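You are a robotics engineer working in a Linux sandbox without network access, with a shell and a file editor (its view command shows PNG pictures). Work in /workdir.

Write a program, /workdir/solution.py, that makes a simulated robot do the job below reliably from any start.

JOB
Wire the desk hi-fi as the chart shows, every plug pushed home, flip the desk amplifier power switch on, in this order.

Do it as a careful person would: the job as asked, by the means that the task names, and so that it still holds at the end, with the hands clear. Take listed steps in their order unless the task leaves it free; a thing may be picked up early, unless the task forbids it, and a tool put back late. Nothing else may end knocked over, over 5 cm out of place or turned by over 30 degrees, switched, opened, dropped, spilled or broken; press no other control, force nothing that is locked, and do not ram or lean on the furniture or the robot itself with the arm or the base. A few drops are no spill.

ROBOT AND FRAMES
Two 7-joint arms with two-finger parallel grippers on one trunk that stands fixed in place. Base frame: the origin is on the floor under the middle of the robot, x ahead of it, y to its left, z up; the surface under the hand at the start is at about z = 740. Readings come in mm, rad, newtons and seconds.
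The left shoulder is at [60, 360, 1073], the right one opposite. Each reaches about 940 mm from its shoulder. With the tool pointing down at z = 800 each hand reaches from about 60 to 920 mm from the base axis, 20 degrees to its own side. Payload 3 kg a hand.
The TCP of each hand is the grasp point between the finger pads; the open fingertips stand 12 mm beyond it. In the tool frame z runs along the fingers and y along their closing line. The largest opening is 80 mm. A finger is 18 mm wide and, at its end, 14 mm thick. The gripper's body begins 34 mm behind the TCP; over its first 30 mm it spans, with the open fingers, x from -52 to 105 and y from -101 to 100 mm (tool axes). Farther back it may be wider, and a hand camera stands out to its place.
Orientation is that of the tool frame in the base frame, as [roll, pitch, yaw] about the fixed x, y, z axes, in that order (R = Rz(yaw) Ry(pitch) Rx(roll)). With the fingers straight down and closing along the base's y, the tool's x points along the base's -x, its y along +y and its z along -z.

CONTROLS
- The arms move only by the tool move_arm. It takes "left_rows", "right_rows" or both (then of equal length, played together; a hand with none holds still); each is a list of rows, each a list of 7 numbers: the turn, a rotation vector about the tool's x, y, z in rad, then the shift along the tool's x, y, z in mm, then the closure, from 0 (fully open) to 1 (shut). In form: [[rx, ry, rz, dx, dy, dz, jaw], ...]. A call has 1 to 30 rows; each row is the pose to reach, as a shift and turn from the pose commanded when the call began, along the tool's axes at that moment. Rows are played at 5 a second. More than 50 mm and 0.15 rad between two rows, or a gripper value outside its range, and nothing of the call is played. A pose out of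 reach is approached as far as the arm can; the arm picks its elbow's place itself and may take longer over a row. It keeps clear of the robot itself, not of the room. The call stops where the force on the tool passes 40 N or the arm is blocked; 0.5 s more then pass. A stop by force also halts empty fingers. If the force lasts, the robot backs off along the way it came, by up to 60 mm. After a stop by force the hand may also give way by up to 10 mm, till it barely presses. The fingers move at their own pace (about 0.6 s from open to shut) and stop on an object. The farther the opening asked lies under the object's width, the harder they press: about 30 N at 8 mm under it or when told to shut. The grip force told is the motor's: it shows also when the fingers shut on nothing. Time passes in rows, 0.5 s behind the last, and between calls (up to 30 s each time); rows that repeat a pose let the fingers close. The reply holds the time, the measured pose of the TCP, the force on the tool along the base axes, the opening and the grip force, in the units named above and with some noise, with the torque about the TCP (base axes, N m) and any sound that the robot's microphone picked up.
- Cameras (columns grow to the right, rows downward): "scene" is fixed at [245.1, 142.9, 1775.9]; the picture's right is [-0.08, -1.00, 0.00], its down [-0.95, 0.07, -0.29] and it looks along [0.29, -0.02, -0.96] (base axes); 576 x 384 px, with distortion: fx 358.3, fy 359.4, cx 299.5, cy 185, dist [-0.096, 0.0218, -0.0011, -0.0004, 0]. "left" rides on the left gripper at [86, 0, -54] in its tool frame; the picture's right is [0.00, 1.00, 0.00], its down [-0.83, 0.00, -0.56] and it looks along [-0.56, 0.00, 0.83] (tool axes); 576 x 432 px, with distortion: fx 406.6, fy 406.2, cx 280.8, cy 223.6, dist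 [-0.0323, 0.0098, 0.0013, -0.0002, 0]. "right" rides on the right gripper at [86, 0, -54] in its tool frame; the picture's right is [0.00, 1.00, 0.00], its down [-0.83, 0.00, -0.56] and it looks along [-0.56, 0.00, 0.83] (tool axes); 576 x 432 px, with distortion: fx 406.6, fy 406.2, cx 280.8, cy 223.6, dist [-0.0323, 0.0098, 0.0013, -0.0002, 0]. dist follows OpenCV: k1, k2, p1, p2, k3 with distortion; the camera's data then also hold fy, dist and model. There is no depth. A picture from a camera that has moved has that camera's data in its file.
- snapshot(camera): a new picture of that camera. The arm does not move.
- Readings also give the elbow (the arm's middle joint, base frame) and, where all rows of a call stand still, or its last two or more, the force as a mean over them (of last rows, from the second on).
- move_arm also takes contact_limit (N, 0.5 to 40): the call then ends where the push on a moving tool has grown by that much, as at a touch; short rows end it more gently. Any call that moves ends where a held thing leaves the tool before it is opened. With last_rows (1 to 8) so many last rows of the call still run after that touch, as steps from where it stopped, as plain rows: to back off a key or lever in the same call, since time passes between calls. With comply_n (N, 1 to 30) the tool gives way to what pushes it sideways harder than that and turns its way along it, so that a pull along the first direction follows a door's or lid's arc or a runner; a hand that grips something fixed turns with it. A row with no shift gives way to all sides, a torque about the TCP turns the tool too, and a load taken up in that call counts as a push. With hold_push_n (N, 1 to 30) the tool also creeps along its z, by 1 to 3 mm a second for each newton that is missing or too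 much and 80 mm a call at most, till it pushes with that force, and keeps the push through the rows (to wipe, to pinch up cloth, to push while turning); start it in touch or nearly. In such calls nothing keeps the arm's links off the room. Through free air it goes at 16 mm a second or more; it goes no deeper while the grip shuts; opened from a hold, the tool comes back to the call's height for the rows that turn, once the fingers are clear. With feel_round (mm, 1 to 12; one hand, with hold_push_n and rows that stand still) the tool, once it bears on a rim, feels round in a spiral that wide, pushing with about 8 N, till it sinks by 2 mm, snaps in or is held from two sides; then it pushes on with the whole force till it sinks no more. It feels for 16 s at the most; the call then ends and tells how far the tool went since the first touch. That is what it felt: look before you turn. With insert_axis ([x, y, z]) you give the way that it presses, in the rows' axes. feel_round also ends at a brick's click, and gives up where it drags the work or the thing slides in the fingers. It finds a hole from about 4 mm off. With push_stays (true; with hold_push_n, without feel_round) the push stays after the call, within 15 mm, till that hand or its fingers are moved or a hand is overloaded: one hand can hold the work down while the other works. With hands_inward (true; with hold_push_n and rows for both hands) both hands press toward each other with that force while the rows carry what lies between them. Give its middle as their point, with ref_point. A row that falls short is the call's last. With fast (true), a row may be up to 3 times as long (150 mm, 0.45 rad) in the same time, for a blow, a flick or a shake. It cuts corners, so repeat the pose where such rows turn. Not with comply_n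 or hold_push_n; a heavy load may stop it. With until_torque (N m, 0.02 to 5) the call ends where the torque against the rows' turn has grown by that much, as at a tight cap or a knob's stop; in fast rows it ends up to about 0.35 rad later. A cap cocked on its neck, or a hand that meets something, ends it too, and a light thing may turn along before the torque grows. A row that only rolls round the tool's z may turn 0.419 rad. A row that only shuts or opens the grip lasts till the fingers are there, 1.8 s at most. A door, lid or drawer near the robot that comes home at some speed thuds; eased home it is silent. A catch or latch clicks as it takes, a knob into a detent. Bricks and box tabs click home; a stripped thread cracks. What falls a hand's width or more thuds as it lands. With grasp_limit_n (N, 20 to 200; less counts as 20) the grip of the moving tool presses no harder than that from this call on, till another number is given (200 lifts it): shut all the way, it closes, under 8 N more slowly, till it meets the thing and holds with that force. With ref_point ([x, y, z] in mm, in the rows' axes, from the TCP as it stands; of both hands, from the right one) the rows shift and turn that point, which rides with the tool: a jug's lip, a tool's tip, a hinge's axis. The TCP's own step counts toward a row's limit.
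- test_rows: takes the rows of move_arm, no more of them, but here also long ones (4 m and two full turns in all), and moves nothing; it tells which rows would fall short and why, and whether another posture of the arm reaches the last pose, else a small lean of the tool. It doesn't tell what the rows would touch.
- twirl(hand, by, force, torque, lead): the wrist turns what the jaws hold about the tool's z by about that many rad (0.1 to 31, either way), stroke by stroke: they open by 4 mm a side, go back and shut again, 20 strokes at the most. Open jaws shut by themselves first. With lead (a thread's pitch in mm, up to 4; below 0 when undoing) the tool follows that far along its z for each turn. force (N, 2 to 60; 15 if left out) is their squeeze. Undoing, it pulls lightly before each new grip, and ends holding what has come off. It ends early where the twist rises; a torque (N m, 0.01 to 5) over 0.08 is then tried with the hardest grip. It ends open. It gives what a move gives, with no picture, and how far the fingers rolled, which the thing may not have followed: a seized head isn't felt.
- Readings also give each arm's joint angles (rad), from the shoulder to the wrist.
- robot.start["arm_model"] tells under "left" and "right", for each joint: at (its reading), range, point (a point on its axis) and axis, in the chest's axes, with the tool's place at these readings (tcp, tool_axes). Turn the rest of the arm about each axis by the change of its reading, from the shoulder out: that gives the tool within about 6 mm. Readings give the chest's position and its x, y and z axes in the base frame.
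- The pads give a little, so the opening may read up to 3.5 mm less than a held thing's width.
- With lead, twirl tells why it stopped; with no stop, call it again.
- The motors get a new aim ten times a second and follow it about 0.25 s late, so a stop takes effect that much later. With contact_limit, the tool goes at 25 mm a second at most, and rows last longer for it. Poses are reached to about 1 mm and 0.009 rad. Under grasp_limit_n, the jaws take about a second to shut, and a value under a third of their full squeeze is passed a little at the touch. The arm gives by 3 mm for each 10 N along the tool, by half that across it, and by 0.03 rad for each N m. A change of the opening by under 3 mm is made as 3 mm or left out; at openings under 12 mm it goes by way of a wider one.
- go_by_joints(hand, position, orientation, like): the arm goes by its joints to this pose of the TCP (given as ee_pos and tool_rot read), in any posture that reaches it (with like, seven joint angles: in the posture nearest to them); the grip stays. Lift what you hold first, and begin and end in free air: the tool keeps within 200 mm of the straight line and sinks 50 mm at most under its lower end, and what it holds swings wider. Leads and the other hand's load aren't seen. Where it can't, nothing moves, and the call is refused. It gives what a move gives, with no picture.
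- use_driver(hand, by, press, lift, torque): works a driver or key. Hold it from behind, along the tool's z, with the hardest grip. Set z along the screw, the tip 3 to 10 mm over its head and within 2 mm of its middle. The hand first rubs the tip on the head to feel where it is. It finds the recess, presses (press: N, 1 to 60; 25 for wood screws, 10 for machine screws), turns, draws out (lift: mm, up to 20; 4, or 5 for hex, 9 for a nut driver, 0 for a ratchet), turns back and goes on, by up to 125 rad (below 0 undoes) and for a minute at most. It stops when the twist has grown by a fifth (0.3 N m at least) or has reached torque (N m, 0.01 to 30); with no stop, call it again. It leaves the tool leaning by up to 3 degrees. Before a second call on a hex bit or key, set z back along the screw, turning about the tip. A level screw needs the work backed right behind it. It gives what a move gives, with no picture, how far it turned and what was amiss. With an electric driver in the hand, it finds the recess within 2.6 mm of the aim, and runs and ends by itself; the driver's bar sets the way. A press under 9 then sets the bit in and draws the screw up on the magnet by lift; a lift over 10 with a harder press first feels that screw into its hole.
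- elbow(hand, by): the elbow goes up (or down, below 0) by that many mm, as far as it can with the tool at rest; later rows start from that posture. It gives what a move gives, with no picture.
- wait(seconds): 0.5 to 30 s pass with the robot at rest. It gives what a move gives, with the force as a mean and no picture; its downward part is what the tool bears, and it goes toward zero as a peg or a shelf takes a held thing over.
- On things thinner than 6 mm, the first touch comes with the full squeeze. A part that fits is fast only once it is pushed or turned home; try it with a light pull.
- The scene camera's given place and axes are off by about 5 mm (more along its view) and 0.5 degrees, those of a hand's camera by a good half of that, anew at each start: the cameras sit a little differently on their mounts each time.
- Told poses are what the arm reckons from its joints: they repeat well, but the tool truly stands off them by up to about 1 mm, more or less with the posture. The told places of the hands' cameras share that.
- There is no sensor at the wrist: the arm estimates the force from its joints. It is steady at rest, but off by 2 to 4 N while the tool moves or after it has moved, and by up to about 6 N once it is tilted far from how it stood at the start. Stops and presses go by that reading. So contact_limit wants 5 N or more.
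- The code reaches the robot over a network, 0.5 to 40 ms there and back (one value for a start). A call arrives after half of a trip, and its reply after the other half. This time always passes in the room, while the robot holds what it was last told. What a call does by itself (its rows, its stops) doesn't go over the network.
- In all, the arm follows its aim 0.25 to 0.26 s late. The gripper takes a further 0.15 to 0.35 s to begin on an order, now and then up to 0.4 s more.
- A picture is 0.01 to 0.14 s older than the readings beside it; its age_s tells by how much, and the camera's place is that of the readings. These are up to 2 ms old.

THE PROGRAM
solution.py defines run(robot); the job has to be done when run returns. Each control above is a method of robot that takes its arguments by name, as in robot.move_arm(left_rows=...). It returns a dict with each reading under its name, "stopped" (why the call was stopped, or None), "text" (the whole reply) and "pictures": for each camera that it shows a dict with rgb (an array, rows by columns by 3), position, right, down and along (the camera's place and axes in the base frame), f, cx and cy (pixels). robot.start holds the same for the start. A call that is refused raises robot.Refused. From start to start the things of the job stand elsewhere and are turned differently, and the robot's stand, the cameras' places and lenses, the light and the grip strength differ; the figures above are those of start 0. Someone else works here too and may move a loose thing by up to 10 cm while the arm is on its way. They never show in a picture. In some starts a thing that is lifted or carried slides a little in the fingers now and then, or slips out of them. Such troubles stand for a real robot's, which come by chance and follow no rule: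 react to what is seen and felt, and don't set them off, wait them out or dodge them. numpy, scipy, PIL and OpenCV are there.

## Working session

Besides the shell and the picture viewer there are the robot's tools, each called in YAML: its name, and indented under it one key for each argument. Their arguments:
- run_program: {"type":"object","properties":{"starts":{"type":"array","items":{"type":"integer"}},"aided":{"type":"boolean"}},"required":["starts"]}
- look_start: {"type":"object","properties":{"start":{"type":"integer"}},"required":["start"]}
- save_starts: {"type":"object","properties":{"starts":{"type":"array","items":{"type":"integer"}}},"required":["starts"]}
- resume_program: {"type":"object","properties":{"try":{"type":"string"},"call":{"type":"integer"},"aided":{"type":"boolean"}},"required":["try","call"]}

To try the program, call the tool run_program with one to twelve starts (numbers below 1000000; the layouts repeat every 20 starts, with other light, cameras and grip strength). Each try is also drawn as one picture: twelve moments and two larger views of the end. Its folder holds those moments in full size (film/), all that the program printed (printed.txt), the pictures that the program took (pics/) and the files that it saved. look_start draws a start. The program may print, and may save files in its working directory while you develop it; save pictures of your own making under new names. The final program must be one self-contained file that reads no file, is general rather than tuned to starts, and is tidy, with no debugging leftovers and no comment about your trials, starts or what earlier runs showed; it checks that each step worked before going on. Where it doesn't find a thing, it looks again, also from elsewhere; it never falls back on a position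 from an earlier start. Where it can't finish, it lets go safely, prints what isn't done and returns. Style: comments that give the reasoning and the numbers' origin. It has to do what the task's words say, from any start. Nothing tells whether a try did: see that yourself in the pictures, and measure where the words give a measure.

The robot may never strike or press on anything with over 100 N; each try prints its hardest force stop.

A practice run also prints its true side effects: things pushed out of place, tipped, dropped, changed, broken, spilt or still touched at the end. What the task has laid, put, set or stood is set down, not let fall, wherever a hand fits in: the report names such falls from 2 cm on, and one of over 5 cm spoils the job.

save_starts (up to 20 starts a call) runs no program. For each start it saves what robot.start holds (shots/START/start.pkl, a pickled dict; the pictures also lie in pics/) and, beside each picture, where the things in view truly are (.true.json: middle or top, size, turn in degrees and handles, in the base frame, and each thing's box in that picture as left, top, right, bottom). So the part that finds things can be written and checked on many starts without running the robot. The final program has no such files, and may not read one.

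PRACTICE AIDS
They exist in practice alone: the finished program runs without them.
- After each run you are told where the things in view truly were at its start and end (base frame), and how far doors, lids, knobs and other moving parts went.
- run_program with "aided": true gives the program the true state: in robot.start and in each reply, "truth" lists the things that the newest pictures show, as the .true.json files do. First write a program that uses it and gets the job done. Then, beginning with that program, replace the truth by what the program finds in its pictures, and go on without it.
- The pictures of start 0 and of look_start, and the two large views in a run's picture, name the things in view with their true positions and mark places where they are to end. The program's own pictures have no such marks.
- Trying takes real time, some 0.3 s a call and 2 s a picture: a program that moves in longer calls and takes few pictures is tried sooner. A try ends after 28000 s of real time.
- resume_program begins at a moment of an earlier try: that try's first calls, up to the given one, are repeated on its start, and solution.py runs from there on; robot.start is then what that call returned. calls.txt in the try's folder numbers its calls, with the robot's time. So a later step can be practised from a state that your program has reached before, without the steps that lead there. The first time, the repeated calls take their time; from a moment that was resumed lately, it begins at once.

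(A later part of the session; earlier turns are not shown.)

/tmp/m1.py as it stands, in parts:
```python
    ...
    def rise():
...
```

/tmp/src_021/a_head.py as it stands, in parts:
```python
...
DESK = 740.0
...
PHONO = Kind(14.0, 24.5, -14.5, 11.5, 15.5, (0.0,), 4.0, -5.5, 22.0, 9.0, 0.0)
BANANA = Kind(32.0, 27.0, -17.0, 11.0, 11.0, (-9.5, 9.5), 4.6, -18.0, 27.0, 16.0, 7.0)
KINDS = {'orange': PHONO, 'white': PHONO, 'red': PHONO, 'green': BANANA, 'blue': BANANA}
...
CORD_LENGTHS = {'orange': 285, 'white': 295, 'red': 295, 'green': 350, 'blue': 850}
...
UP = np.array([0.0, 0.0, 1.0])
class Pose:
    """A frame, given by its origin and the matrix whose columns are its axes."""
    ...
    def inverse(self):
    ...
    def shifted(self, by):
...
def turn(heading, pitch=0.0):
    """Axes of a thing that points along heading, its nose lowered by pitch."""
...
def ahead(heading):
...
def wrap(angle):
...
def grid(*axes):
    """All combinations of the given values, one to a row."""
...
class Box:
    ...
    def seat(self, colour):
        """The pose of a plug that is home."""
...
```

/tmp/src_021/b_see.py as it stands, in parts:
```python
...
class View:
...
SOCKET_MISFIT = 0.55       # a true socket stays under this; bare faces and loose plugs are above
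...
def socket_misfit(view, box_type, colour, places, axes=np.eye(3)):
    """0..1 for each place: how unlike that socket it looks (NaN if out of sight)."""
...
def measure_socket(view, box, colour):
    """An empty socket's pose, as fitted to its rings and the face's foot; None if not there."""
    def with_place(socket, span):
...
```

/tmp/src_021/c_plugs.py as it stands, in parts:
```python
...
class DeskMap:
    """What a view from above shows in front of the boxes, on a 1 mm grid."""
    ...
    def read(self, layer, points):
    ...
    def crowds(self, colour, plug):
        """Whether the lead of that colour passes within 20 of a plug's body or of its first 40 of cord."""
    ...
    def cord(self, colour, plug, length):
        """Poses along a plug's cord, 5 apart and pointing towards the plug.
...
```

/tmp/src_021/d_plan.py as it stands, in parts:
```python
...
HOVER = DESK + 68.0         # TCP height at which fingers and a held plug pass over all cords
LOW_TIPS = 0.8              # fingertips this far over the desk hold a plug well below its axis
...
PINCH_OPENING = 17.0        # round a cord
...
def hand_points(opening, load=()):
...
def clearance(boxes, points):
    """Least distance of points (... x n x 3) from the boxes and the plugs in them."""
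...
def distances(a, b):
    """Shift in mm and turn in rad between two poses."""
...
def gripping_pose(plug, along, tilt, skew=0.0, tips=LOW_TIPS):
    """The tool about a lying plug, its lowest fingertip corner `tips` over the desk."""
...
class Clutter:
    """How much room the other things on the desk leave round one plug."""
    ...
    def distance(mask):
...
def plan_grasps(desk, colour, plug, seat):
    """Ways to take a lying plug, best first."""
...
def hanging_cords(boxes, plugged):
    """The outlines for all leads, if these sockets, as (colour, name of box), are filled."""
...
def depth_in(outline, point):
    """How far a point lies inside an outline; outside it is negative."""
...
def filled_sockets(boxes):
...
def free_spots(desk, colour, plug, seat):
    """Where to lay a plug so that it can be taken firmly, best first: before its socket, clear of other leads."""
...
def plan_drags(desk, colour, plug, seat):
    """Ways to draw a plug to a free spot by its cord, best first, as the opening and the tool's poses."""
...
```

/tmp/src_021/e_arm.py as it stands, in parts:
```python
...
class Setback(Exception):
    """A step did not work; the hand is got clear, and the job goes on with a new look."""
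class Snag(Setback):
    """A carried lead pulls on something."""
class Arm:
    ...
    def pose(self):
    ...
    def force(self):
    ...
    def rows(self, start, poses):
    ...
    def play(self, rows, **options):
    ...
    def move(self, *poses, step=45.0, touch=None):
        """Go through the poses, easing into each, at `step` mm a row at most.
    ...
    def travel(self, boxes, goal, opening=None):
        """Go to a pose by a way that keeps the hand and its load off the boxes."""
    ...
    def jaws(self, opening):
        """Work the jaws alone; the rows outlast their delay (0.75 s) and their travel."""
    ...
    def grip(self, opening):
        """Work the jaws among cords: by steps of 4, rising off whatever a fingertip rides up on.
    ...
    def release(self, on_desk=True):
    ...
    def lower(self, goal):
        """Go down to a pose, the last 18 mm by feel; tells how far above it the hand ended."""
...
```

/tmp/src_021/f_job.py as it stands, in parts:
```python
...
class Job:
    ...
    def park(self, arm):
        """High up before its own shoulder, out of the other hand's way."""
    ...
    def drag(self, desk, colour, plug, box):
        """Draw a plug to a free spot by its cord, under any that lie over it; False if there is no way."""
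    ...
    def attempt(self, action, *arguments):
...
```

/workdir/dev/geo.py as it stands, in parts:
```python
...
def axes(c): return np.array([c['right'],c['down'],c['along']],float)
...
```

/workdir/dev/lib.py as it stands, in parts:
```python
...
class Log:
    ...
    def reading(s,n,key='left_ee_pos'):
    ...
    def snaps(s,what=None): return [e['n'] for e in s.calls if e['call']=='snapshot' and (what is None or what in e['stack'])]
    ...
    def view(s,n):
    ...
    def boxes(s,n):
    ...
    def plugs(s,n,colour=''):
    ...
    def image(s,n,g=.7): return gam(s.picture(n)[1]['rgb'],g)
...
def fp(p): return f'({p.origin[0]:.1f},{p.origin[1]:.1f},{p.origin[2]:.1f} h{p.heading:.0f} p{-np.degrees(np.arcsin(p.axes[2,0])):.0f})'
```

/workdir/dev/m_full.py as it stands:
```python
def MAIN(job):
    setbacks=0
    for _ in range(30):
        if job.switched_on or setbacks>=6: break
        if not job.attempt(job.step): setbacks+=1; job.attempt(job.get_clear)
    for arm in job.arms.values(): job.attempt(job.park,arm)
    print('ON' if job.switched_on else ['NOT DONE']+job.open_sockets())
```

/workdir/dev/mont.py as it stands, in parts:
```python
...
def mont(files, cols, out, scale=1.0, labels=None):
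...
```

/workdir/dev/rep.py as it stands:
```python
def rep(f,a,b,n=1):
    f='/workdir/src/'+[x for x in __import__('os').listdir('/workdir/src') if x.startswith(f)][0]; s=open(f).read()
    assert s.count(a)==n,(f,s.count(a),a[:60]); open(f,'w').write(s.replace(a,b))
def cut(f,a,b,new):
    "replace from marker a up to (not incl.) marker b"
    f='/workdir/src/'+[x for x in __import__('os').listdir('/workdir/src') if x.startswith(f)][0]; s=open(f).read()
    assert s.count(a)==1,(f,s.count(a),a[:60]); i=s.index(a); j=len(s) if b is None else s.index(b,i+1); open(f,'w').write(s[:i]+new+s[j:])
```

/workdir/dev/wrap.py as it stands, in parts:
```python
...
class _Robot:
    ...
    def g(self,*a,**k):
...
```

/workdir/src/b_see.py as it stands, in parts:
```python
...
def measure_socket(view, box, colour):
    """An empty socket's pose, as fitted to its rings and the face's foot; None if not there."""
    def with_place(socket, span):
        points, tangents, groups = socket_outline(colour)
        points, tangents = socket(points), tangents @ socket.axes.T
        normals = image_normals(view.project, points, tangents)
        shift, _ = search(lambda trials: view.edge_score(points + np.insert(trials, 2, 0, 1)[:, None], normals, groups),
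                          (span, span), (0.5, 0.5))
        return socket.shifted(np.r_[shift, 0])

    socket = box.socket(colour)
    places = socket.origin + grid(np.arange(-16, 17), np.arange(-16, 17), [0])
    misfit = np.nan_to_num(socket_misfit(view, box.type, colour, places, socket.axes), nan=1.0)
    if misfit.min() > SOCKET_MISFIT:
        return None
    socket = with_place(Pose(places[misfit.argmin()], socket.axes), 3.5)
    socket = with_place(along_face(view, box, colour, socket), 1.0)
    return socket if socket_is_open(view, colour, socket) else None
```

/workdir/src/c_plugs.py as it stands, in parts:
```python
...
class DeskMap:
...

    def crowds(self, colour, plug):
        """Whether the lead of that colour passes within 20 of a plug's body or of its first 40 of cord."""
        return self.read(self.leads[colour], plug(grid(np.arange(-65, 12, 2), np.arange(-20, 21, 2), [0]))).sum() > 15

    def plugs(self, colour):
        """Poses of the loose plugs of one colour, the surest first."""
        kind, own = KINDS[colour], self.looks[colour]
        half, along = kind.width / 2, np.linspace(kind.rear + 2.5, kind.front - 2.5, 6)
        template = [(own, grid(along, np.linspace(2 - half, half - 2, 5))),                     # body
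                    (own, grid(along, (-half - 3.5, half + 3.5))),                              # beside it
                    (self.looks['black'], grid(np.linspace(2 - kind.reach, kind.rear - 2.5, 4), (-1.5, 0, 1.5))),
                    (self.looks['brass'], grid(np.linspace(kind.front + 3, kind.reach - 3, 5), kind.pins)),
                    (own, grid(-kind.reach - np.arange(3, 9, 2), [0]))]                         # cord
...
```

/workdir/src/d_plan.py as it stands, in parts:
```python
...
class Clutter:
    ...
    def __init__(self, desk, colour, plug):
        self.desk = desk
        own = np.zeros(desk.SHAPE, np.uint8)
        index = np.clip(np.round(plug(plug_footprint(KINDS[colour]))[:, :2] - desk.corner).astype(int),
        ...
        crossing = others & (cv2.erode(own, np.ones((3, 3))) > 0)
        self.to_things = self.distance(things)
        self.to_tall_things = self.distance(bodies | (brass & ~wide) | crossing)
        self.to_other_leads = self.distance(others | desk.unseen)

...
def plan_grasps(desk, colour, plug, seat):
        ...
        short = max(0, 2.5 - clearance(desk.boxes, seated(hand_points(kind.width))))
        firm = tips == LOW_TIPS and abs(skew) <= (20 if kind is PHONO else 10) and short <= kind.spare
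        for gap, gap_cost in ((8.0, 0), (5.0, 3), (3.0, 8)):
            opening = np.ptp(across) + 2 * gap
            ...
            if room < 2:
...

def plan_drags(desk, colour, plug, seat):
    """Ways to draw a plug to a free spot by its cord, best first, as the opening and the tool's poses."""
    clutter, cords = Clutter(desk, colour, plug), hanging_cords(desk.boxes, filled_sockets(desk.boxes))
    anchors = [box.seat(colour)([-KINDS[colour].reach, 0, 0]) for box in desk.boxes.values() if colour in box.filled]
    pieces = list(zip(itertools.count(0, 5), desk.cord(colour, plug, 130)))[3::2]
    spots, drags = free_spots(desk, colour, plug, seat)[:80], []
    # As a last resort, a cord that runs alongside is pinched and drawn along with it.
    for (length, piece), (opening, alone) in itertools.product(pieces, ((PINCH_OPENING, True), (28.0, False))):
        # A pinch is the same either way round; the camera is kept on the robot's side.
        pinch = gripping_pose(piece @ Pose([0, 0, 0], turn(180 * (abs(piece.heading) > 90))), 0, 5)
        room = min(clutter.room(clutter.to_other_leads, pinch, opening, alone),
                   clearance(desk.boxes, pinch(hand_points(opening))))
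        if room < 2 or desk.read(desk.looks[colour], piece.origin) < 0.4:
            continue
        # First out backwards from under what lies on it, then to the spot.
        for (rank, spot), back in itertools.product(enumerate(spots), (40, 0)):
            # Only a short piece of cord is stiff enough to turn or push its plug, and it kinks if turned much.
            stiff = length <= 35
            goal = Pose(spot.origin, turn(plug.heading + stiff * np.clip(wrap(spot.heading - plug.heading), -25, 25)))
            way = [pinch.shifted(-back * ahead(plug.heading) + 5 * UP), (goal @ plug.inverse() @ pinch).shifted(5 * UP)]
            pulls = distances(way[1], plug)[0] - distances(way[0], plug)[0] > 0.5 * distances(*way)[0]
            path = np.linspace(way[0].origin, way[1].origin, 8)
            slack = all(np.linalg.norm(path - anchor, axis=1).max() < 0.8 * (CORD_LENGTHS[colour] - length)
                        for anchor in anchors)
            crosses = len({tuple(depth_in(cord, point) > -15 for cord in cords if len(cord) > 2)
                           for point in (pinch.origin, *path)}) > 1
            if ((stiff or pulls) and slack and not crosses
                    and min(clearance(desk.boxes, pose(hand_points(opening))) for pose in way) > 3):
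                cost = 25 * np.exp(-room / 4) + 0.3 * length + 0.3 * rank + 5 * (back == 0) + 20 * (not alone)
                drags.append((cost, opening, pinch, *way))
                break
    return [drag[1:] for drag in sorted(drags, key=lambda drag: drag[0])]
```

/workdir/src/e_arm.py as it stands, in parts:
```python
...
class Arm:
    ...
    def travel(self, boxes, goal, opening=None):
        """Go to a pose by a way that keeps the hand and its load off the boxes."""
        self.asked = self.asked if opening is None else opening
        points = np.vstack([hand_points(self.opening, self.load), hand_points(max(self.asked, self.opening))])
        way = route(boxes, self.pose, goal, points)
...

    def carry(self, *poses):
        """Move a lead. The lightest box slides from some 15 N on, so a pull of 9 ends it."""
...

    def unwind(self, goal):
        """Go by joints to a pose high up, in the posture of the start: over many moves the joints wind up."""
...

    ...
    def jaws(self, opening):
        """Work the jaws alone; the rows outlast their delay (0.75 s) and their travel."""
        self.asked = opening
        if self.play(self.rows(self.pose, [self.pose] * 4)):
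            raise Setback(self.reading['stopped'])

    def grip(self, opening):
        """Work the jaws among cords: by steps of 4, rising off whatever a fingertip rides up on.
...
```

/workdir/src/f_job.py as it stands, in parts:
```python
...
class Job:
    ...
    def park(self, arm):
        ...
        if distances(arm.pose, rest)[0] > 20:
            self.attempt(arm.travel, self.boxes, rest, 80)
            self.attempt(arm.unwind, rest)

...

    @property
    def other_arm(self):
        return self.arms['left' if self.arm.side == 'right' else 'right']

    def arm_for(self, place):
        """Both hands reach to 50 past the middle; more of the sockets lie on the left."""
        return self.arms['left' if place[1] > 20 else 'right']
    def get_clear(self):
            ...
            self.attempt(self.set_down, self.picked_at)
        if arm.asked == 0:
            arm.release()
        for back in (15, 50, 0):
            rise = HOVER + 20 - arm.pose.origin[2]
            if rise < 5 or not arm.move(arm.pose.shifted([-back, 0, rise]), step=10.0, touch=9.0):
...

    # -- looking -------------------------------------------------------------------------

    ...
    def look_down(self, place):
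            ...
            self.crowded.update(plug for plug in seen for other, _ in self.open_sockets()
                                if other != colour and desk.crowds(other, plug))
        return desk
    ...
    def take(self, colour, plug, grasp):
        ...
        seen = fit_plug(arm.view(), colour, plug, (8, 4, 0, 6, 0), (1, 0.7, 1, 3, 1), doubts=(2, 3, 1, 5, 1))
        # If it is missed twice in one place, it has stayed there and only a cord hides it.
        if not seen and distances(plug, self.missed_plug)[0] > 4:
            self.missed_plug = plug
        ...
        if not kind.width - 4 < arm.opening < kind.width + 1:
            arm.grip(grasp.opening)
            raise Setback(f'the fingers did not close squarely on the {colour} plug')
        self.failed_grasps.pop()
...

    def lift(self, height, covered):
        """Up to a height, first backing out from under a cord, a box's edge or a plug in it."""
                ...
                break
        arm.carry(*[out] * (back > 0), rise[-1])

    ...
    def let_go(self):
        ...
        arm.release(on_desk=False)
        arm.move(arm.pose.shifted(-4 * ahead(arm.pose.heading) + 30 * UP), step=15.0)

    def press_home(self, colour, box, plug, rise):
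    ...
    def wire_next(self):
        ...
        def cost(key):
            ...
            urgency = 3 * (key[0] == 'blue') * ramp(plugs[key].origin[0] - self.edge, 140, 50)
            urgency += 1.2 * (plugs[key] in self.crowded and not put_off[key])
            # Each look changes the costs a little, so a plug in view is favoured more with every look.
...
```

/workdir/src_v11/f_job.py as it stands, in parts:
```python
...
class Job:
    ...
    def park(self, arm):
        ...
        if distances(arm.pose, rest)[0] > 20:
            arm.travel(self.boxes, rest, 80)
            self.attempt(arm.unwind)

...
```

```bash
cd /workdir && cat > /tmp/p8.py <<'E'
exec(open('/workdir/dev/rep.py').read())
# ---- seeing
rep('b','''    places = socket.origin + grid(np.arange(-16, 17), np.arange(-16, 17), [0])
    misfit = np.nan_to_num(socket_misfit(view, box.type, colour, places, socket.axes), nan=1.0)
    if misfit.min() > SOCKET_MISFIT:
        return None
    socket = with_place(Pose(places[misfit.argmin()], socket.axes), 3.5)
''','''    shifts = grid(np.arange(-30, 31), np.arange(-30, 31), [0])
    misfit = np.nan_to_num(socket_misfit(view, box.type, colour, socket.origin + shifts, socket.axes), nan=1.0)
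    misfit += 0.01 * np.maximum(np.linalg.norm(shifts, axis=1) - 16, 0)     # the next socket is 42 away
    if misfit.min() > SOCKET_MISFIT:
        return None
    socket = with_place(socket.shifted(shifts[misfit.argmin()]), 3.5)
''')
cut('c','    def crowds(self','    def plugs(self','''    def crowds(self, other, colour, plug):
        """Whether another lead passes within 20 of a plug or its first 40 of cord, without lying on that."""
        near = plug(grid(np.arange(-65, 12, 2), np.arange(-20, 21, 2), [0]))
        return (self.read(self.leads[other], near).sum() > 15
                and sum(self.read(self.leads[other], piece(grid(range(-2, 3), [0], [0]))).sum()
                        for piece in self.cord(colour, plug, 50)) < 3)

''')
rep('f','desk.crowds(other, plug))','desk.crowds(other, colour, plug))')
rep('f','urgency += 1.2 * (','urgency += 2.5 * (')
# ---- planning
rep('d','''        self.to_things = self.distance(things)
        self.to_tall_things = self.distance(bodies | (brass & ~wide) | crossing)
''','''        hanging = np.zeros(desk.SHAPE, bool)       # a cord comes down to the desk some 130 from its socket
        for name, box in filled_sockets(desk.boxes):
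            hanging |= desk.leads[name] & (np.linalg.norm(desk.cells - desk.boxes[box].seat(name).origin[:2], axis=2) < 130)
        self.to_things = self.distance(things)
        self.to_tall_things = self.distance(bodies | (brass & ~wide) | crossing | (hanging & things))
''')
rep('d','''        firm = tips == LOW_TIPS and abs(skew) <= (20 if kind is PHONO else 10) and short <= kind.spare
''','''        # The jaws turn a plug square only if they bear on the middle of its body.
        most_skew = 20 if kind is PHONO else 10 * (along >= -12)
        firm = tips == LOW_TIPS and abs(skew) <= most_skew and short <= kind.spare
''')
cut('d','def plan_drags',None,'''def plan_drags(desk, colour, plug, seat):
    """Ways to draw a plug free by its cord, best first, as the opening and the tool's poses."""
    def ways(pinch, piece, stiff):
        """To a free spot, first out backwards from under what lies on it; else just away. With their costs."""
        for (rank, spot), back in itertools.product(enumerate(spots), (40, 0)):
            goal = Pose(spot.origin, turn(plug.heading + stiff * np.clip(wrap(spot.heading - plug.heading), -25, 25)))
            yield 0.3 * rank + 5 * (back == 0), pinch.shifted(-back * ahead(plug.heading)), goal @ plug.inverse() @ pinch
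        for pull, aside in itertools.product((70, 40), (0, 40, -40, 80, -80)):
            yield 80 - pull / 2, pinch, pinch.shifted(-pull * ahead(piece.heading + aside))

    def works(pinch, way, length, opening):
        path = np.linspace(way[0].origin, way[1].origin, 8)
        pulls = distances(way[1], plug)[0] - distances(way[0], plug)[0] > 0.5 * distances(*way)[0]
        slack = all(np.linalg.norm(path - anchor, axis=1).max() < 0.8 * (CORD_LENGTHS[colour] - length)
                    for anchor in anchors)
        sides = {tuple(depth_in(cord, point) > -15 for cord in cords if len(cord) > 2) for point in (pinch.origin, *path)}
        return ((length <= stiff_length or pulls) and slack and len(sides) == 1
                and min(clearance(desk.boxes, pose(hand_points(opening))) for pose in way) > 3)

    stiff_length = 35       # only so short a piece of cord can push its plug, or turn it a little
    clutter, cords = Clutter(desk, colour, plug), hanging_cords(desk.boxes, filled_sockets(desk.boxes))
    anchors = [box.seat(colour)([-KINDS[colour].reach, 0, 0]) for box in desk.boxes.values() if colour in box.filled]
    pieces = list(zip(itertools.count(0, 5), desk.cord(colour, plug, 130)))[3::2]
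    spots, drags = free_spots(desk, colour, plug, seat)[:80], []
    # As a last resort, a cord that runs alongside is pinched and drawn along with it.
    for (length, piece), (opening, alone) in itertools.product(pieces, ((PINCH_OPENING, True), (28.0, False))):
        # A pinch is the same either way round; the camera is kept on the robot's side.
        pinch = gripping_pose(piece @ Pose([0, 0, 0], turn(180 * (abs(piece.heading) > 90))), 0, 5)
        room = min(clutter.room(clutter.to_other_leads, pinch, opening, alone),
                   clearance(desk.boxes, pinch(hand_points(opening))))
        if room < 2 or desk.read(desk.looks[colour], piece.origin) < 0.4:
            continue
        for cost, *way in ways(pinch, piece, length <= stiff_length):
            if works(pinch, way, length, opening):
                cost += 25 * np.exp(-room / 4) + 0.3 * length + 20 * (not alone)
                drags.append((cost, opening, pinch, *(pose.shifted(5 * UP) for pose in way)))
                break
    return [drag[1:] for drag in sorted(drags, key=lambda drag: drag[0])]


''')
# ---- arm
rep('e','''    @property
    def joints(self):''','''    @property
    def squeezes(self):
        return self.reading[self.side + '_grasp_force'] > 5

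    @property
    def joints(self):''')
rep('e','''        self.asked = self.asked if opening is None else opening
''','''        if not len(self.load) and self.pose.origin[2] < DESK + 120 and goal.origin[2] > DESK + 150:
            self.withdraw(boxes, DESK + 190)
        self.asked = self.asked if opening is None else opening
''')
cut('e','    def carry(self','    def unwind','''    def catches(self, *poses, limit):
        """Move by feel; tells whether something held the hand back. Free, it reads within 4 of nothing."""
        return self.move(*poses, step=20.0, touch=limit) or self.force[2] < -6

    def carry(self, *poses, limit=9.0):
        """Move a lead. The lightest box slides from 12 on, and its front lifts from 8."""
        if self.catches(*poses, limit=limit):
            raise Snag('the lead has caught on something')

    def withdraw(self, boxes, height):
        """Rise from among the cords with open jaws.

        A cord can catch on the ledge above a pad; it comes off when the hand sinks and the jaws open wide.
        """
        low = self.pose
        for back, opening in ((4, None), (15, 50), (40, 35), (0, 70), (25, PINCH_OPENING)):
            if opening:
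                self.lower(low)
                if clearance(boxes, low(hand_points(opening))) > 0:
                    self.grip(opening)
            if not self.catches(low.shifted(UP * (height - low.origin[2]) - back * ahead(low.heading)), limit=6.0):
                return
        self.lower(low)
        raise Setback(f'the {self.side} hand is caught in a cord')

''')
rep('e','''        self.asked = opening
        if self.play(self.rows(self.pose, [self.pose] * 4)):
            raise Setback(self.reading['stopped'])
''','''        self.asked = opening
        stopped = self.play(self.rows(self.pose, [self.pose] * 4))
        if stopped and 'left the tool' not in stopped:      # that is told also of a plug that was only brushed
            raise Setback(stopped)
''')
# ---- job
rep('f','''            self.attempt(arm.travel, self.boxes, rest, 80)
''','''            arm.travel(self.boxes, rest, 80)
''')
cut('f','        if arm.asked == 0:','    # -- looking','''        if arm.squeezes:
            arm.release()
        self.park(arm)

''')
rep('f','''        if not seen and distances(plug, self.missed_plug)[0] > 4:''','''        if not seen and distances(plug, self.missed_plug)[0] > 15:''')
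rep('f','''it has stayed there and only a cord hides it.''','''it has stayed there, under a cord or on its side.''')
rep('f','''            arm.grip(grasp.opening)
            raise Setback(f'the fingers did not close squarely''','''            on_its_side = kind is BANANA and arm.opening < 20
            arm.grip(grasp.opening)
            if on_its_side:
                self.topple(placed)
            raise Setback(f'the fingers did not close squarely''')
rep('f','''    def lift(self, height, covered):''','''    def topple(self, plug):
        """Lay a speaker plug flat that stands on its narrow side, 32 high, between the open fingers."""
        arm = self.arm
        over = gripping_pose(Pose(plug.origin, turn(arm.pose.heading)), -3, 5, tips=21)
        ends = [over.shifted(side * (arm.opening / 2 + 16) * over.axes[:, 1]) for side in (-1, 1)]
        room, end = max((clearance(self.boxes, end(hand_points(arm.opening))), side) for side, end in enumerate(ends))
        if room > 3:
            arm.carry(arm.pose.shifted(20 * UP), over, ends[end])

    def lift(self, height, covered):''')
rep('f','arm.carry(*[out] * (back > 0), rise[-1])','arm.carry(*[out] * (back > 0), rise[-1], limit=6.5)')
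rep('f','''        arm.release()
        arm.move(arm.pose.shifted(UP * (HOVER - arm.pose.origin[2])), step=15.0)
''','''        arm.release()
        arm.withdraw(self.boxes, HOVER)
''')
rep('f','''        arm.move(arm.pose.shifted(-4 * ahead(arm.pose.heading) + 30 * UP), step=15.0)
''','''        arm.withdraw(self.boxes, arm.pose.origin[2] + 30)
''')
E
python3 /tmp/p8.py && python3 - <<'E'
exec(open('/workdir/dev/lib.py').read())
for r in sorted(glob.glob('runs/021*')+glob.glob('runs/015_start[26]')+glob.glob('runs/015_start19')):
    L=Log(r[5:]); t=[e['n'] for e in L.events if e['event']=='choose_grasp'][0]; B=L.boxes(t); o=set()
    for n in [n for n in L.snaps('look_down') if n<=t]:
        v=L.view(n); d=DeskMap(v,B,v.camera.origin)
        o|={(c,int(round(p.origin[1],-1)),k) for c in KINDS for p in d.plugs(c) for k in KINDS if k!=c and d.crowds(k,c,p)}
    if o: print(r[5:],sorted(o))
L=Log('021_start36')
print(fp(measure_socket(L.view(324),L.boxes(322)['left speaker'],'blue')))
for n in (388,):
    B=L.boxes(n); v=L.view(n); d=DeskMap(v,B,v.camera.origin)
    for p in d.plugs('white'):
        G=plan_grasps(d,'white',p,B['amplifier'].seat('white')); print([(round(g.cost),fp(g.tool)) for g in G[:2]])
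        D=plan_drags(d,'white',p,B['amplifier'].seat('white')); print(n,fp(p),len(D),[(x[0],*map(fp,x[1:])) for x in D[:3]])
E
```

```text
015_start19 [('blue', -200, 'green'), ('white', 30, 'red')]
015_start2 [('blue', -80, 'green')]
015_start6 [('orange', 150, 'white')]
021_start16 [('white', 230, 'red')]
021_start20 [('blue', -100, 'green'), ('green', -120, 'red'), ('red', -60, 'green')]
021_start21 [('white', 280, 'orange')]
021_start23 [('red', -140, 'white'), ('white', -10, 'red')]
021_start27 [('blue', -160, 'white'), ('orange', 180, 'white'), ('orange', 190, 'white'), ('white', 90, 'orange')]
021_start28 [('white', -90, 'red')]
021_start33 [('red', 30, 'white'), ('white', 0, 'red')]
021_start34 [('blue', -90, 'white')]
021_start36 [('white', 230, 'red')]
021_start38 [('white', 240, 'orange')]
(635.1,540.7,776.3 h14 p-0)
[]
388 (591.2,199.2,747.0 h36 p-0) 12 [(28.0, '(550.6,171.0,753.8 h28 p5)', '(518.1,147.7,758.8 h28 p5)', '(524.4,113.9,758.8 h3 p5)'), (28.0, '(559.1,176.2,753.8 h36 p5)', '(526.6,152.9,758.8 h36 p5)', '(534.3,115.1,758.8 h11 p5)'), (17.0, '(504.7,161.4,753.8 h-28 p5)', '(504.7,161.4,758.8 h-28 p5)', '(486.1,108.5,758.8 h-28 p5)')]
```

```bash
cd /workdir && python3 dev/resume.py 021_start36 388
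```

```text
1748 lines
```

resume_program:
  try: "021_start36"
  call: 388
  aided: true

```text
start 36: the program ran to its end; ended at 804 s after 161 calls; force stops 0; side effects: none; picture: runs/024_start36/film.png
truly, at the start (base frame, mm): orange digital lead middle [436.0, 424.0, 743.0]; orange phono plug middle [516.0, 372.0, 747.0], turned -92.0 degrees; white signal lead middle [445.0, 231.0, 744.0]; white phono plug middle [499.0, 307.0, 747.0], turned -65.0 degrees; white phono plug middle [538.0, 227.0, 747.0], turned -62.0 degrees; red signal lead middle [485.0, 160.0, 745.0]; red phono plug middle [577.0, 178.0, 747.0], turned -108.0 degrees; red phono plug middle [549.0, 92.0, 747.0], turned -108.0 degrees; blue speaker lead middle [403.0, 286.0, 743.0]; blue banana plug middle [569.0, 557.0, 747.0], turned -94.0 degrees; blue banana plug middle [528.0, -6.0, 747.0], turned -94.0 degrees; green speaker lead middle [442.0, -162.0, 743.0]; green banana plug middle [552.0, -127.0, 747.0], turned -104.0 degrees; green banana plug middle [524.0, -244.0, 747.0], turned -104.0 degrees; desk amplifier power switch middle [671.0, -73.0, 820.0], turned to -0.0 degrees (shut 0.0, open 36.0); right desk speaker middle [706.0, -208.0, 835.0], turned -85.0 degrees
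truly, at the end (base frame, mm): orange digital lead middle [549.0, 309.0, 766.0]; orange phono plug middle [627.0, 352.0, 776.0], turned -89.0 degrees; orange phono plug middle [634.0, 272.0, 776.0], turned -89.0 degrees; white signal lead middle [537.0, 197.0, 755.0]; white phono plug middle [633.0, 226.0, 775.0], turned -90.0 degrees; white phono plug middle [588.0, 203.0, 759.0], turned -43.0 degrees; red signal lead middle [551.0, 126.0, 761.0]; red phono plug middle [633.0, 183.0, 775.0], turned -89.0 degrees; red phono plug middle [629.0, 74.0, 776.0], turned -88.0 degrees; blue speaker lead middle [461.0, 274.0, 750.0]; blue banana plug middle [625.0, 537.0, 776.0], turned -76.0 degrees; blue banana plug middle [634.0, 6.0, 776.0], turned -89.0 degrees; green speaker lead middle [533.0, -142.0, 763.0]; green banana plug middle [636.0, -69.0, 776.0], turned -89.0 degrees; green banana plug middle [619.0, -216.0, 776.0], turned -86.0 degrees; desk amplifier power switch middle [671.0, -73.0, 820.0], turned to -0.0 degrees (shut 0.0, open 36.0)
truly, parts that move: desk amplifier power switch turns from 0 (shut) to 36 (open) degrees: -0 at the start, -0 to -0 on the way, -0 at the end
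Setback: the lead has caught on something
Setback: the lead has caught on something
Setback: the lead has caught on something
Setback: the lead has caught on something
Setback: the lead has caught on something
Setback: the lead has caught on something
['NOT DONE', ('white', 'amplifier')]
calls 161 robot time 804.1 real 324
```

```bash
cd /workdir && /tmp/t.sh 024_start36; python3 dev/resume.py 021_start20 461
```

```text
#6 recover_plugs  -> None | 
#12 CG white P(590,199 h36) amplifier -> None | 
#12 CG white P(590,199 h36) amplifier -> None | #22 ['drag'] l: touch | #12 drag . white P(590,199 h36) amplifier !! the lead has caught on something | #33 recover_plugs  -> None | 
#39 CG white P(591,197 h36) amplifier -> None | 
#39 CG white P(591,197 h36) amplifier -> None | #48 ['drag'] l: touch | #39 drag . white P(591,197 h36) amplifier !! the lead has caught on something | #59 recover_plugs  -> None | 
#65 CG white P(590,199 h43) amplifier -> None | 
#65 CG white P(590,199 h43) amplifier -> None | #75 ['drag'] l: touch | #65 drag . white P(590,199 h43) amplifier !! the lead has caught on something | #86 recover_plugs  -> None | 
#92 CG white P(588,201 h46) amplifier -> None | 
#92 CG white P(588,201 h46) amplifier -> None | #102 ['drag'] l: touch | #92 drag . white P(588,201 h46) amplifier !! the lead has caught on something | #114 recover_plugs  -> None | 
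#120 CG white P(589,201 h46) amplifier -> None | 
#120 CG white P(589,201 h46) amplifier -> None | #130 ['drag'] l: touch | #120 drag . white P(589,201 h46) amplifier !! the lead has caught on something | #141 recover_plugs  -> None | 
#147 CG white P(591,202 h46) amplifier -> None | 
#147 CG white P(591,202 h46) amplifier -> None | #156 ['drag'] l: touch | #147 drag . white P(591,202 h46) amplifier !! the lead has caught on something | 
1748 lines
```

resume_program:
  try: "021_start20"
  call: 461
  aided: true

```text
start 20: the program ran to its end; ended at 876 s after 235 calls; force stops 0; side effects: none; picture: runs/025_start20/film.png
truly, at the start (base frame, mm): orange digital lead middle [509.0, 333.0, 743.0]; orange phono plug middle [567.0, 409.0, 747.0], turned -69.0 degrees; orange phono plug middle [603.0, 316.0, 747.0], turned -69.0 degrees; white signal lead middle [495.0, 145.0, 743.0]; white phono plug middle [535.0, 230.0, 747.0], turned -53.0 degrees; white phono plug middle [589.0, 158.0, 747.0], turned -53.0 degrees; red signal lead middle [493.0, -67.0, 743.0]; red phono plug middle [536.0, 17.0, 747.0], turned -55.0 degrees; red phono plug middle [587.0, -57.0, 747.0], turned -55.0 degrees; blue speaker lead middle [328.0, 194.0, 684.0]; blue banana plug middle [471.0, 465.0, 747.0], turned -89.0 degrees; blue banana plug middle [436.0, -98.0, 747.0], turned -98.0 degrees; green speaker lead middle [435.0, -172.0, 743.0]; green banana plug middle [544.0, -120.0, 747.0], turned -100.0 degrees; green banana plug middle [523.0, -238.0, 747.0], turned -100.0 degrees; desk amplifier power switch middle [673.0, -125.0, 820.0], turned to -0.0 degrees (shut 0.0, open 36.0)
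truly, at the end (base frame, mm): orange digital lead middle [551.0, 265.0, 766.0]; orange phono plug middle [632.0, 310.0, 776.0], turned -90.0 degrees; orange phono plug middle [634.0, 222.0, 776.0], turned -90.0 degrees; white signal lead middle [553.0, 120.0, 762.0]; white phono plug middle [634.0, 176.0, 775.0], turned -90.0 degrees; white phono plug middle [633.0, 65.0, 775.0], turned -91.0 degrees; red signal lead middle [552.0, 80.0, 764.0]; red phono plug middle [633.0, 134.0, 776.0], turned -90.0 degrees; red phono plug middle [633.0, 23.0, 775.0], turned -90.0 degrees; blue speaker lead middle [429.0, 213.0, 749.0]; blue banana plug middle [463.0, 441.0, 764.0], turned -114.0 degrees; blue banana plug middle [637.0, -44.0, 776.0], turned -91.0 degrees; green speaker lead middle [540.0, -201.0, 763.0]; green banana plug middle [638.0, -120.0, 776.0], turned -90.0 degrees; green banana plug middle [633.0, -267.0, 776.0], turned -90.0 degrees; desk amplifier power switch middle [673.0, -125.0, 820.0], turned to -0.0 degrees (shut 0.0, open 36.0)
truly, parts that move: desk amplifier power switch turns from 0 (shut) to 36 (open) degrees: -0 at the start, -0 to -0 on the way, -0 at the end
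Setback: the fingers did not close squarely on the blue plug
['NOT DONE', ('blue', 'left speaker')]
calls 235 robot time 875.8 real 164
```

```bash
cd /workdir && /tmp/t.sh 025_start20
```

```text
#9 CG blue P(474,446 h77) left speaker -> G(c21 (h77 p27) o48 F) | #12 take !! the fingers did not close squarely on the blue plug | #42 recover_plugs  -> None | #51 recover_plugs  -> None | #57 recover_plugs  -> None | #63 recover_plugs  -> None | #69 recover_plugs  -> None | #78 recover_plugs  -> None | #84 recover_plugs  -> None | #90 recover_plugs  -> None | #96 recover_plugs  -> None | #102 recover_plugs  -> None | #108 recover_plugs  -> None | #114 recover_plugs  -> None | #120 recover_plugs  -> None | #126 recover_plugs  -> None | #132 recover_plugs  -> None | #138 recover_plugs  -> None | #147 recover_plugs  -> None | #153 recover_plugs  -> None | #159 recover_plugs  -> None | #165 recover_plugs  -> None | #171 recover_plugs  -> None | #180 recover_plugs  -> None | #189 recover_plugs  -> None | #195 recover_plugs  -> None | #201 recover_plugs  -> None | #210 recover_plugs  -> None | #219 recover_plugs  -> None | #225 recover_plugs  -> None | #231 recover_plugs  -> None | 
```

```bash
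cd /workdir && python3 - <<'E'
exec(open('/workdir/dev/lib.py').read())
L=Log('025_start20'); M=Log('024_start36')
for n in list(range(13,30)):
    r=L.calls[n]
    if 'left_ee_pos' in r and r['call']!='test_rows': print(n,r['stack'][-1],r['left_ee_pos'],r['left_opening'],r['left_ft_force'][2],[ (t['centre'],t['yaw'],t['tilt']) for t in r.get('truth',[]) if t['name'].startswith('blue banana') and t['centre'][1]>300][:1] if n in(13,14,29) else '')
for n in list(range(15,26)):
    r=M.calls[n]
    if 'left_ee_pos' in r and r['call']!='test_rows': print(n,r['stack'][-1],r['left_ee_pos'],r['left_opening'],r['left_ft_force'])
a=[n for n in L.snaps() if n in range(9,16)][:2]+[n for n in L.snaps('look_down') if 30<n<60][-1:]
b=[n for n in M.snaps() if n<=12][:1]+[n for n in M.snaps() if n<=12][-1:]+[n for n in M.snaps() if n<=147][-1:]
mont([L.image(k)[::-1,::-1].copy() for k in a]+[M.image(k)[::-1,::-1].copy() for k in b],3,'view/a.png',.8,[str(n) for n in a+b])
E
```

```text
13 take [471.4, 429.3, 807.5] 47.9 -0.9 [([468.0, 436.0, 764.0], -113.0, 130)]
15 take [471.4, 429.3, 807.5] 47.9 -1.0 
16 take [469.1, 430.3, 773.4] 47.9 0.1 
17 take [469.9, 430.5, 756.2] 47.9 -1.0 
18 take [469.9, 430.5, 756.2] 43.9 -0.8 
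19 take [469.9, 430.5, 756.2] 39.9 -0.8 
20 take [469.9, 430.5, 756.2] 36.0 -0.9 
21 take [469.9, 430.5, 756.2] 32.0 -0.9 
22 take [469.9, 430.5, 756.2] 28.1 -0.8 
23 take [469.9, 430.5, 756.2] 24.1 -0.9 
24 take [469.8, 430.5, 756.2] 19.8 -0.9 
25 take [469.8, 430.5, 756.2] 15.8 -1.0 
26 take [469.8, 430.5, 756.2] 13.9 -0.8 
27 take [469.8, 430.5, 756.2] 18.2 -0.9 
28 take [469.8, 430.5, 756.2] 22.1 -0.9 
29 take [469.8, 430.5, 756.2] 26.1 -0.9 [([476.0, 435.0, 764.0], -114.0, 128)]
15 drag [558.5, 176.0, 771.3] 28.5 [-1.1, 0.6, 0.8]
16 drag [559.7, 177.0, 754.1] 28.5 [-1.2, 0.1, 0.6]
17 drag [559.7, 177.0, 754.1] 24.6 [-1.0, 0.3, 0.0]
18 drag [559.7, 176.9, 754.1] 20.4 [-1.1, 0.2, -0.1]
19 drag [559.7, 176.9, 754.1] 16.5 [-1.1, 0.2, 0.1]
20 drag [559.7, 176.9, 754.1] 12.6 [-1.1, 0.3, 0.0]
21 drag [559.8, 176.9, 754.2] 5.1 [-0.2, 0.1, -0.1]
22 drag [557.0, 173.6, 757.3] 5.1 [3.4, 1.2, 1.3]
23 get_clear [557.7, 173.4, 757.9] 12.0 [-1.1, 0.1, -0.1]
24 get_clear [557.7, 173.4, 757.9] 16.2 [-1.1, 0.1, -0.1]
25 get_clear [557.7, 173.4, 757.9] 19.2 [-1.2, 0.1, -0.1]
```

View /workdir/view/a.png

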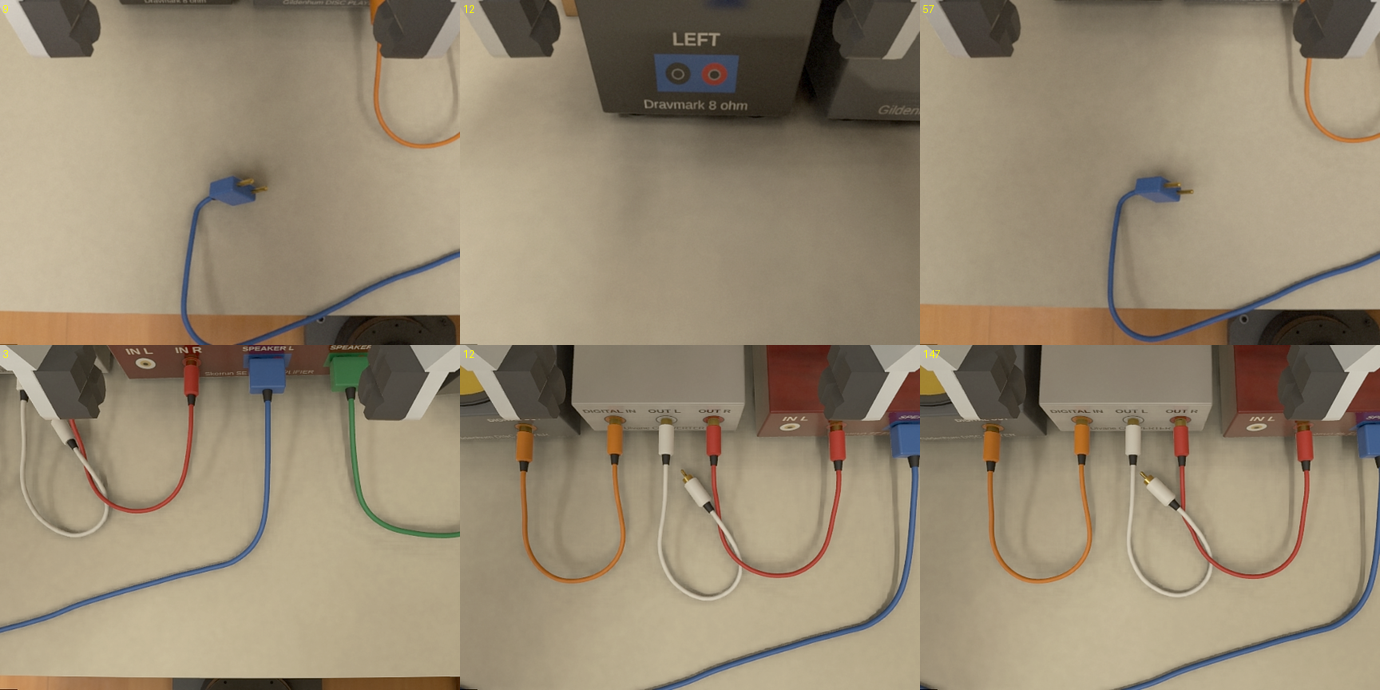

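```bash
cd /workdir; ls; wc -l src/*.py; cat src/a_head.py
```

```text
dev
pics
runs
shots
solution.py
src
src_v11
start0
view
  160 src/a_head.py
  290 src/b_see.py
  233 src/c_plugs.py
  304 src/d_plan.py
  215 src/e_arm.py
  545 src/f_job.py
 1747 total
"""Wire the desk hi-fi as its chart shows, then switch the amplifier on.

The chart joins each lead to the two sockets that bear its colour. For every socket the
robot finds a plug of that colour from above, measures the socket from the front, takes
the plug, measures how it sits in the fingers, feels it into the hole and looks whether
it is home. A plug that cannot be taken where it lies is first moved to a free spot.

Lengths are in mm, forces in N and angles in degrees unless said otherwise. The frame of
a plug has x along its pins, that of a box has x into its socket face; both have z up.
"""
import itertools
import re
from collections import Counter, namedtuple
from functools import lru_cache

import cv2
import numpy as np
from scipy.optimize import least_squares
from scipy.spatial.transform import Rotation

# ---------------------------------------------------------------------------------------
# The hi-fi. Sizes are measured on the parts; where they stand is found anew in each run.
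# ---------------------------------------------------------------------------------------

DESK = 740.0
LYING = DESK + 7.0              # axis of a lying plug: both kinds are 14 thick
SOCKET_HEIGHT = DESK + 36.3
FACE_FOOT = DESK + 8.0          # the boxes stand on a recessed plinth
BOX_DEPTH = 150.0
SLIDE = 36.0                    # a pushed box is backed by the riser behind it within this way

# Along a plug's axis, from its middle: the black strain relief runs from -reach to rear,
# the coloured body on to front, the brass on to reach. The box's face is at seat when the
# plug is home. The TCP goes at grip, the fingers leaning forward by tilt: so the hand
# stays clear of the box when the plug is home, and the hand camera clear of the desk.
# pin is the length that goes into the socket; the plug stays there if let go spare short of home.
Kind = namedtuple('Kind', 'width reach rear front seat pins relief grip tilt pin spare')
PHONO = Kind(14.0, 24.5, -14.5, 11.5, 15.5, (0.0,), 4.0, -5.5, 22.0, 9.0, 0.0)
BANANA = Kind(32.0, 27.0, -17.0, 11.0, 11.0, (-9.5, 9.5), 4.6, -18.0, 27.0, 16.0, 7.0)
KINDS = {'orange': PHONO, 'white': PHONO, 'red': PHONO, 'green': BANANA, 'blue': BANANA}

# sockets: colour -> place to the left of the face's middle. tone: see View.
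# extras: what stands on top, as (x from, x to, y from, y to, height over the desk).
BoxType = namedtuple('BoxType', 'width height tone sockets extras')
BOX_TYPES = {
    'amplifier': BoxType(260, 70, (0.63, -0.1, -1.27),
                         {'white': 105.0, 'red': 63.0, 'blue': -5.0, 'green': -80.0},
                         [(55, 150, -50, 50, 142), (55, 150, -130, 130, 112)]),
    'converter': BoxType(140, 66, (-0.02, 0.07, -0.1),
                         {'orange': 42.5, 'white': -3.5, 'red': -46.0}, [(50, 110, -30, 30, 120)]),
    'player': BoxType(150, 69, (-0.03, 0.1, -0.83), {'orange': -35.0}, []),
    'left speaker': BoxType(110, 190, (0.03, -0.06, -1.45), {'blue': 0.0}, []),
    'right speaker': BoxType(110, 190, (0.03, -0.06, -1.45), {'green': 0.0}, []),
}

# The chart: the boxes that each lead joins.
CHART = {
    'orange': ('player', 'converter'),
    'white': ('converter', 'amplifier'),
    'red': ('converter', 'amplifier'),
    'green': ('amplifier', 'right speaker'),
    'blue': ('left speaker', 'amplifier'),
}
CORD_LENGTHS = {'orange': 285, 'white': 295, 'red': 295, 'green': 350, 'blue': 850}

# On the amplifier's top, in that box's frame: the pilot lamp, and the pivot of the power
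# switch, a lever of 15 that leans towards the face when off and away from it when on.
LAMP = np.array([22.0, -45.0, DESK + 72 - SOCKET_HEIGHT])
SWITCH_PIVOT = np.array([27.0, -85.0, DESK + 70 - SOCKET_HEIGHT])

UP = np.array([0.0, 0.0, 1.0])


class Pose:
    """A frame, given by its origin and the matrix whose columns are its axes."""

    def __init__(self, origin, axes=np.eye(3)):
        self.origin = np.array(origin, float)
        self.axes = axes

    def __call__(self, points):
        return np.asarray(points, float) @ self.axes.T + self.origin

    def __matmul__(self, inner):
        return Pose(self(inner.origin), self.axes @ inner.axes)

    def inverse(self):
        return Pose(-self.origin @ self.axes, self.axes.T)

    def shifted(self, by):
        return Pose(self.origin + by, self.axes)

    @property
    def heading(self):
        """Read off the y axis, which stays level in plugs, boxes and tools alike."""
        return float(np.degrees(np.arctan2(-self.axes[0, 1], self.axes[1, 1])))


def turn(heading, pitch=0.0):
    """Axes of a thing that points along heading, its nose lowered by pitch."""
    return Rotation.from_euler('ZY', [heading, pitch], degrees=True).as_matrix()


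def ahead(heading):
    return turn(heading)[:, 0]


def tool_pose(origin, heading, tilt):
    """Fingers down, leaning along heading by tilt, with the camera behind them."""
    return Pose(origin, turn(heading, -tilt) @ np.diag([-1.0, 1.0, -1.0]))


def wrap(angle):
    return (angle + 180.0) % 360.0 - 180.0


def grid(*axes):
    """All combinations of the given values, one to a row."""
    return np.stack(np.meshgrid(*axes, indexing='ij'), -1).reshape(-1, len(axes)).astype(float)


def circle(radius, count):
    angles = np.linspace(0, 2 * np.pi, count, endpoint=False)
    return radius * np.c_[np.cos(angles), np.sin(angles)]


def ramp(values, start, end):
    """0 at start, 1 at end."""
    return np.clip((values - start) / (end - start), 0.0, 1.0)


class Box:
    """A box of the hi-fi; its pose has the origin mid-face at the height of the sockets."""

    def __init__(self, name, pose):
        self.name, self.pose, self.type = name, pose, BOX_TYPES[name]
        self.filled = set()     # colours of the sockets that hold a plug

    def socket(self, colour):
        return self.pose @ Pose([0, self.type.sockets[colour], 0])

    def place(self, colour, socket):
        """Put the box where it has that socket at that pose."""
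        self.pose = socket @ Pose([0, -self.type.sockets[colour], 0])

    def seat(self, colour):
        """The pose of a plug that is home."""
        return self.socket(colour) @ Pose([-KINDS[colour].seat, 0, 0])

    def blocks(self, plugs=True):
        """The room it takes up, as (x from, x to, y from, y to, height over the desk)."""
        half = self.type.width / 2
        blocks = [(0, BOX_DEPTH, -half, half, self.type.height), *self.type.extras]
        for colour in self.filled if plugs else ():
            kind, y = KINDS[colour], self.type.sockets[colour]
            blocks.append((-kind.seat - kind.reach, 0, y - kind.width / 2, y + kind.width / 2,
                           SOCKET_HEIGHT + 7 - DESK))
        return np.array(blocks, float)
```

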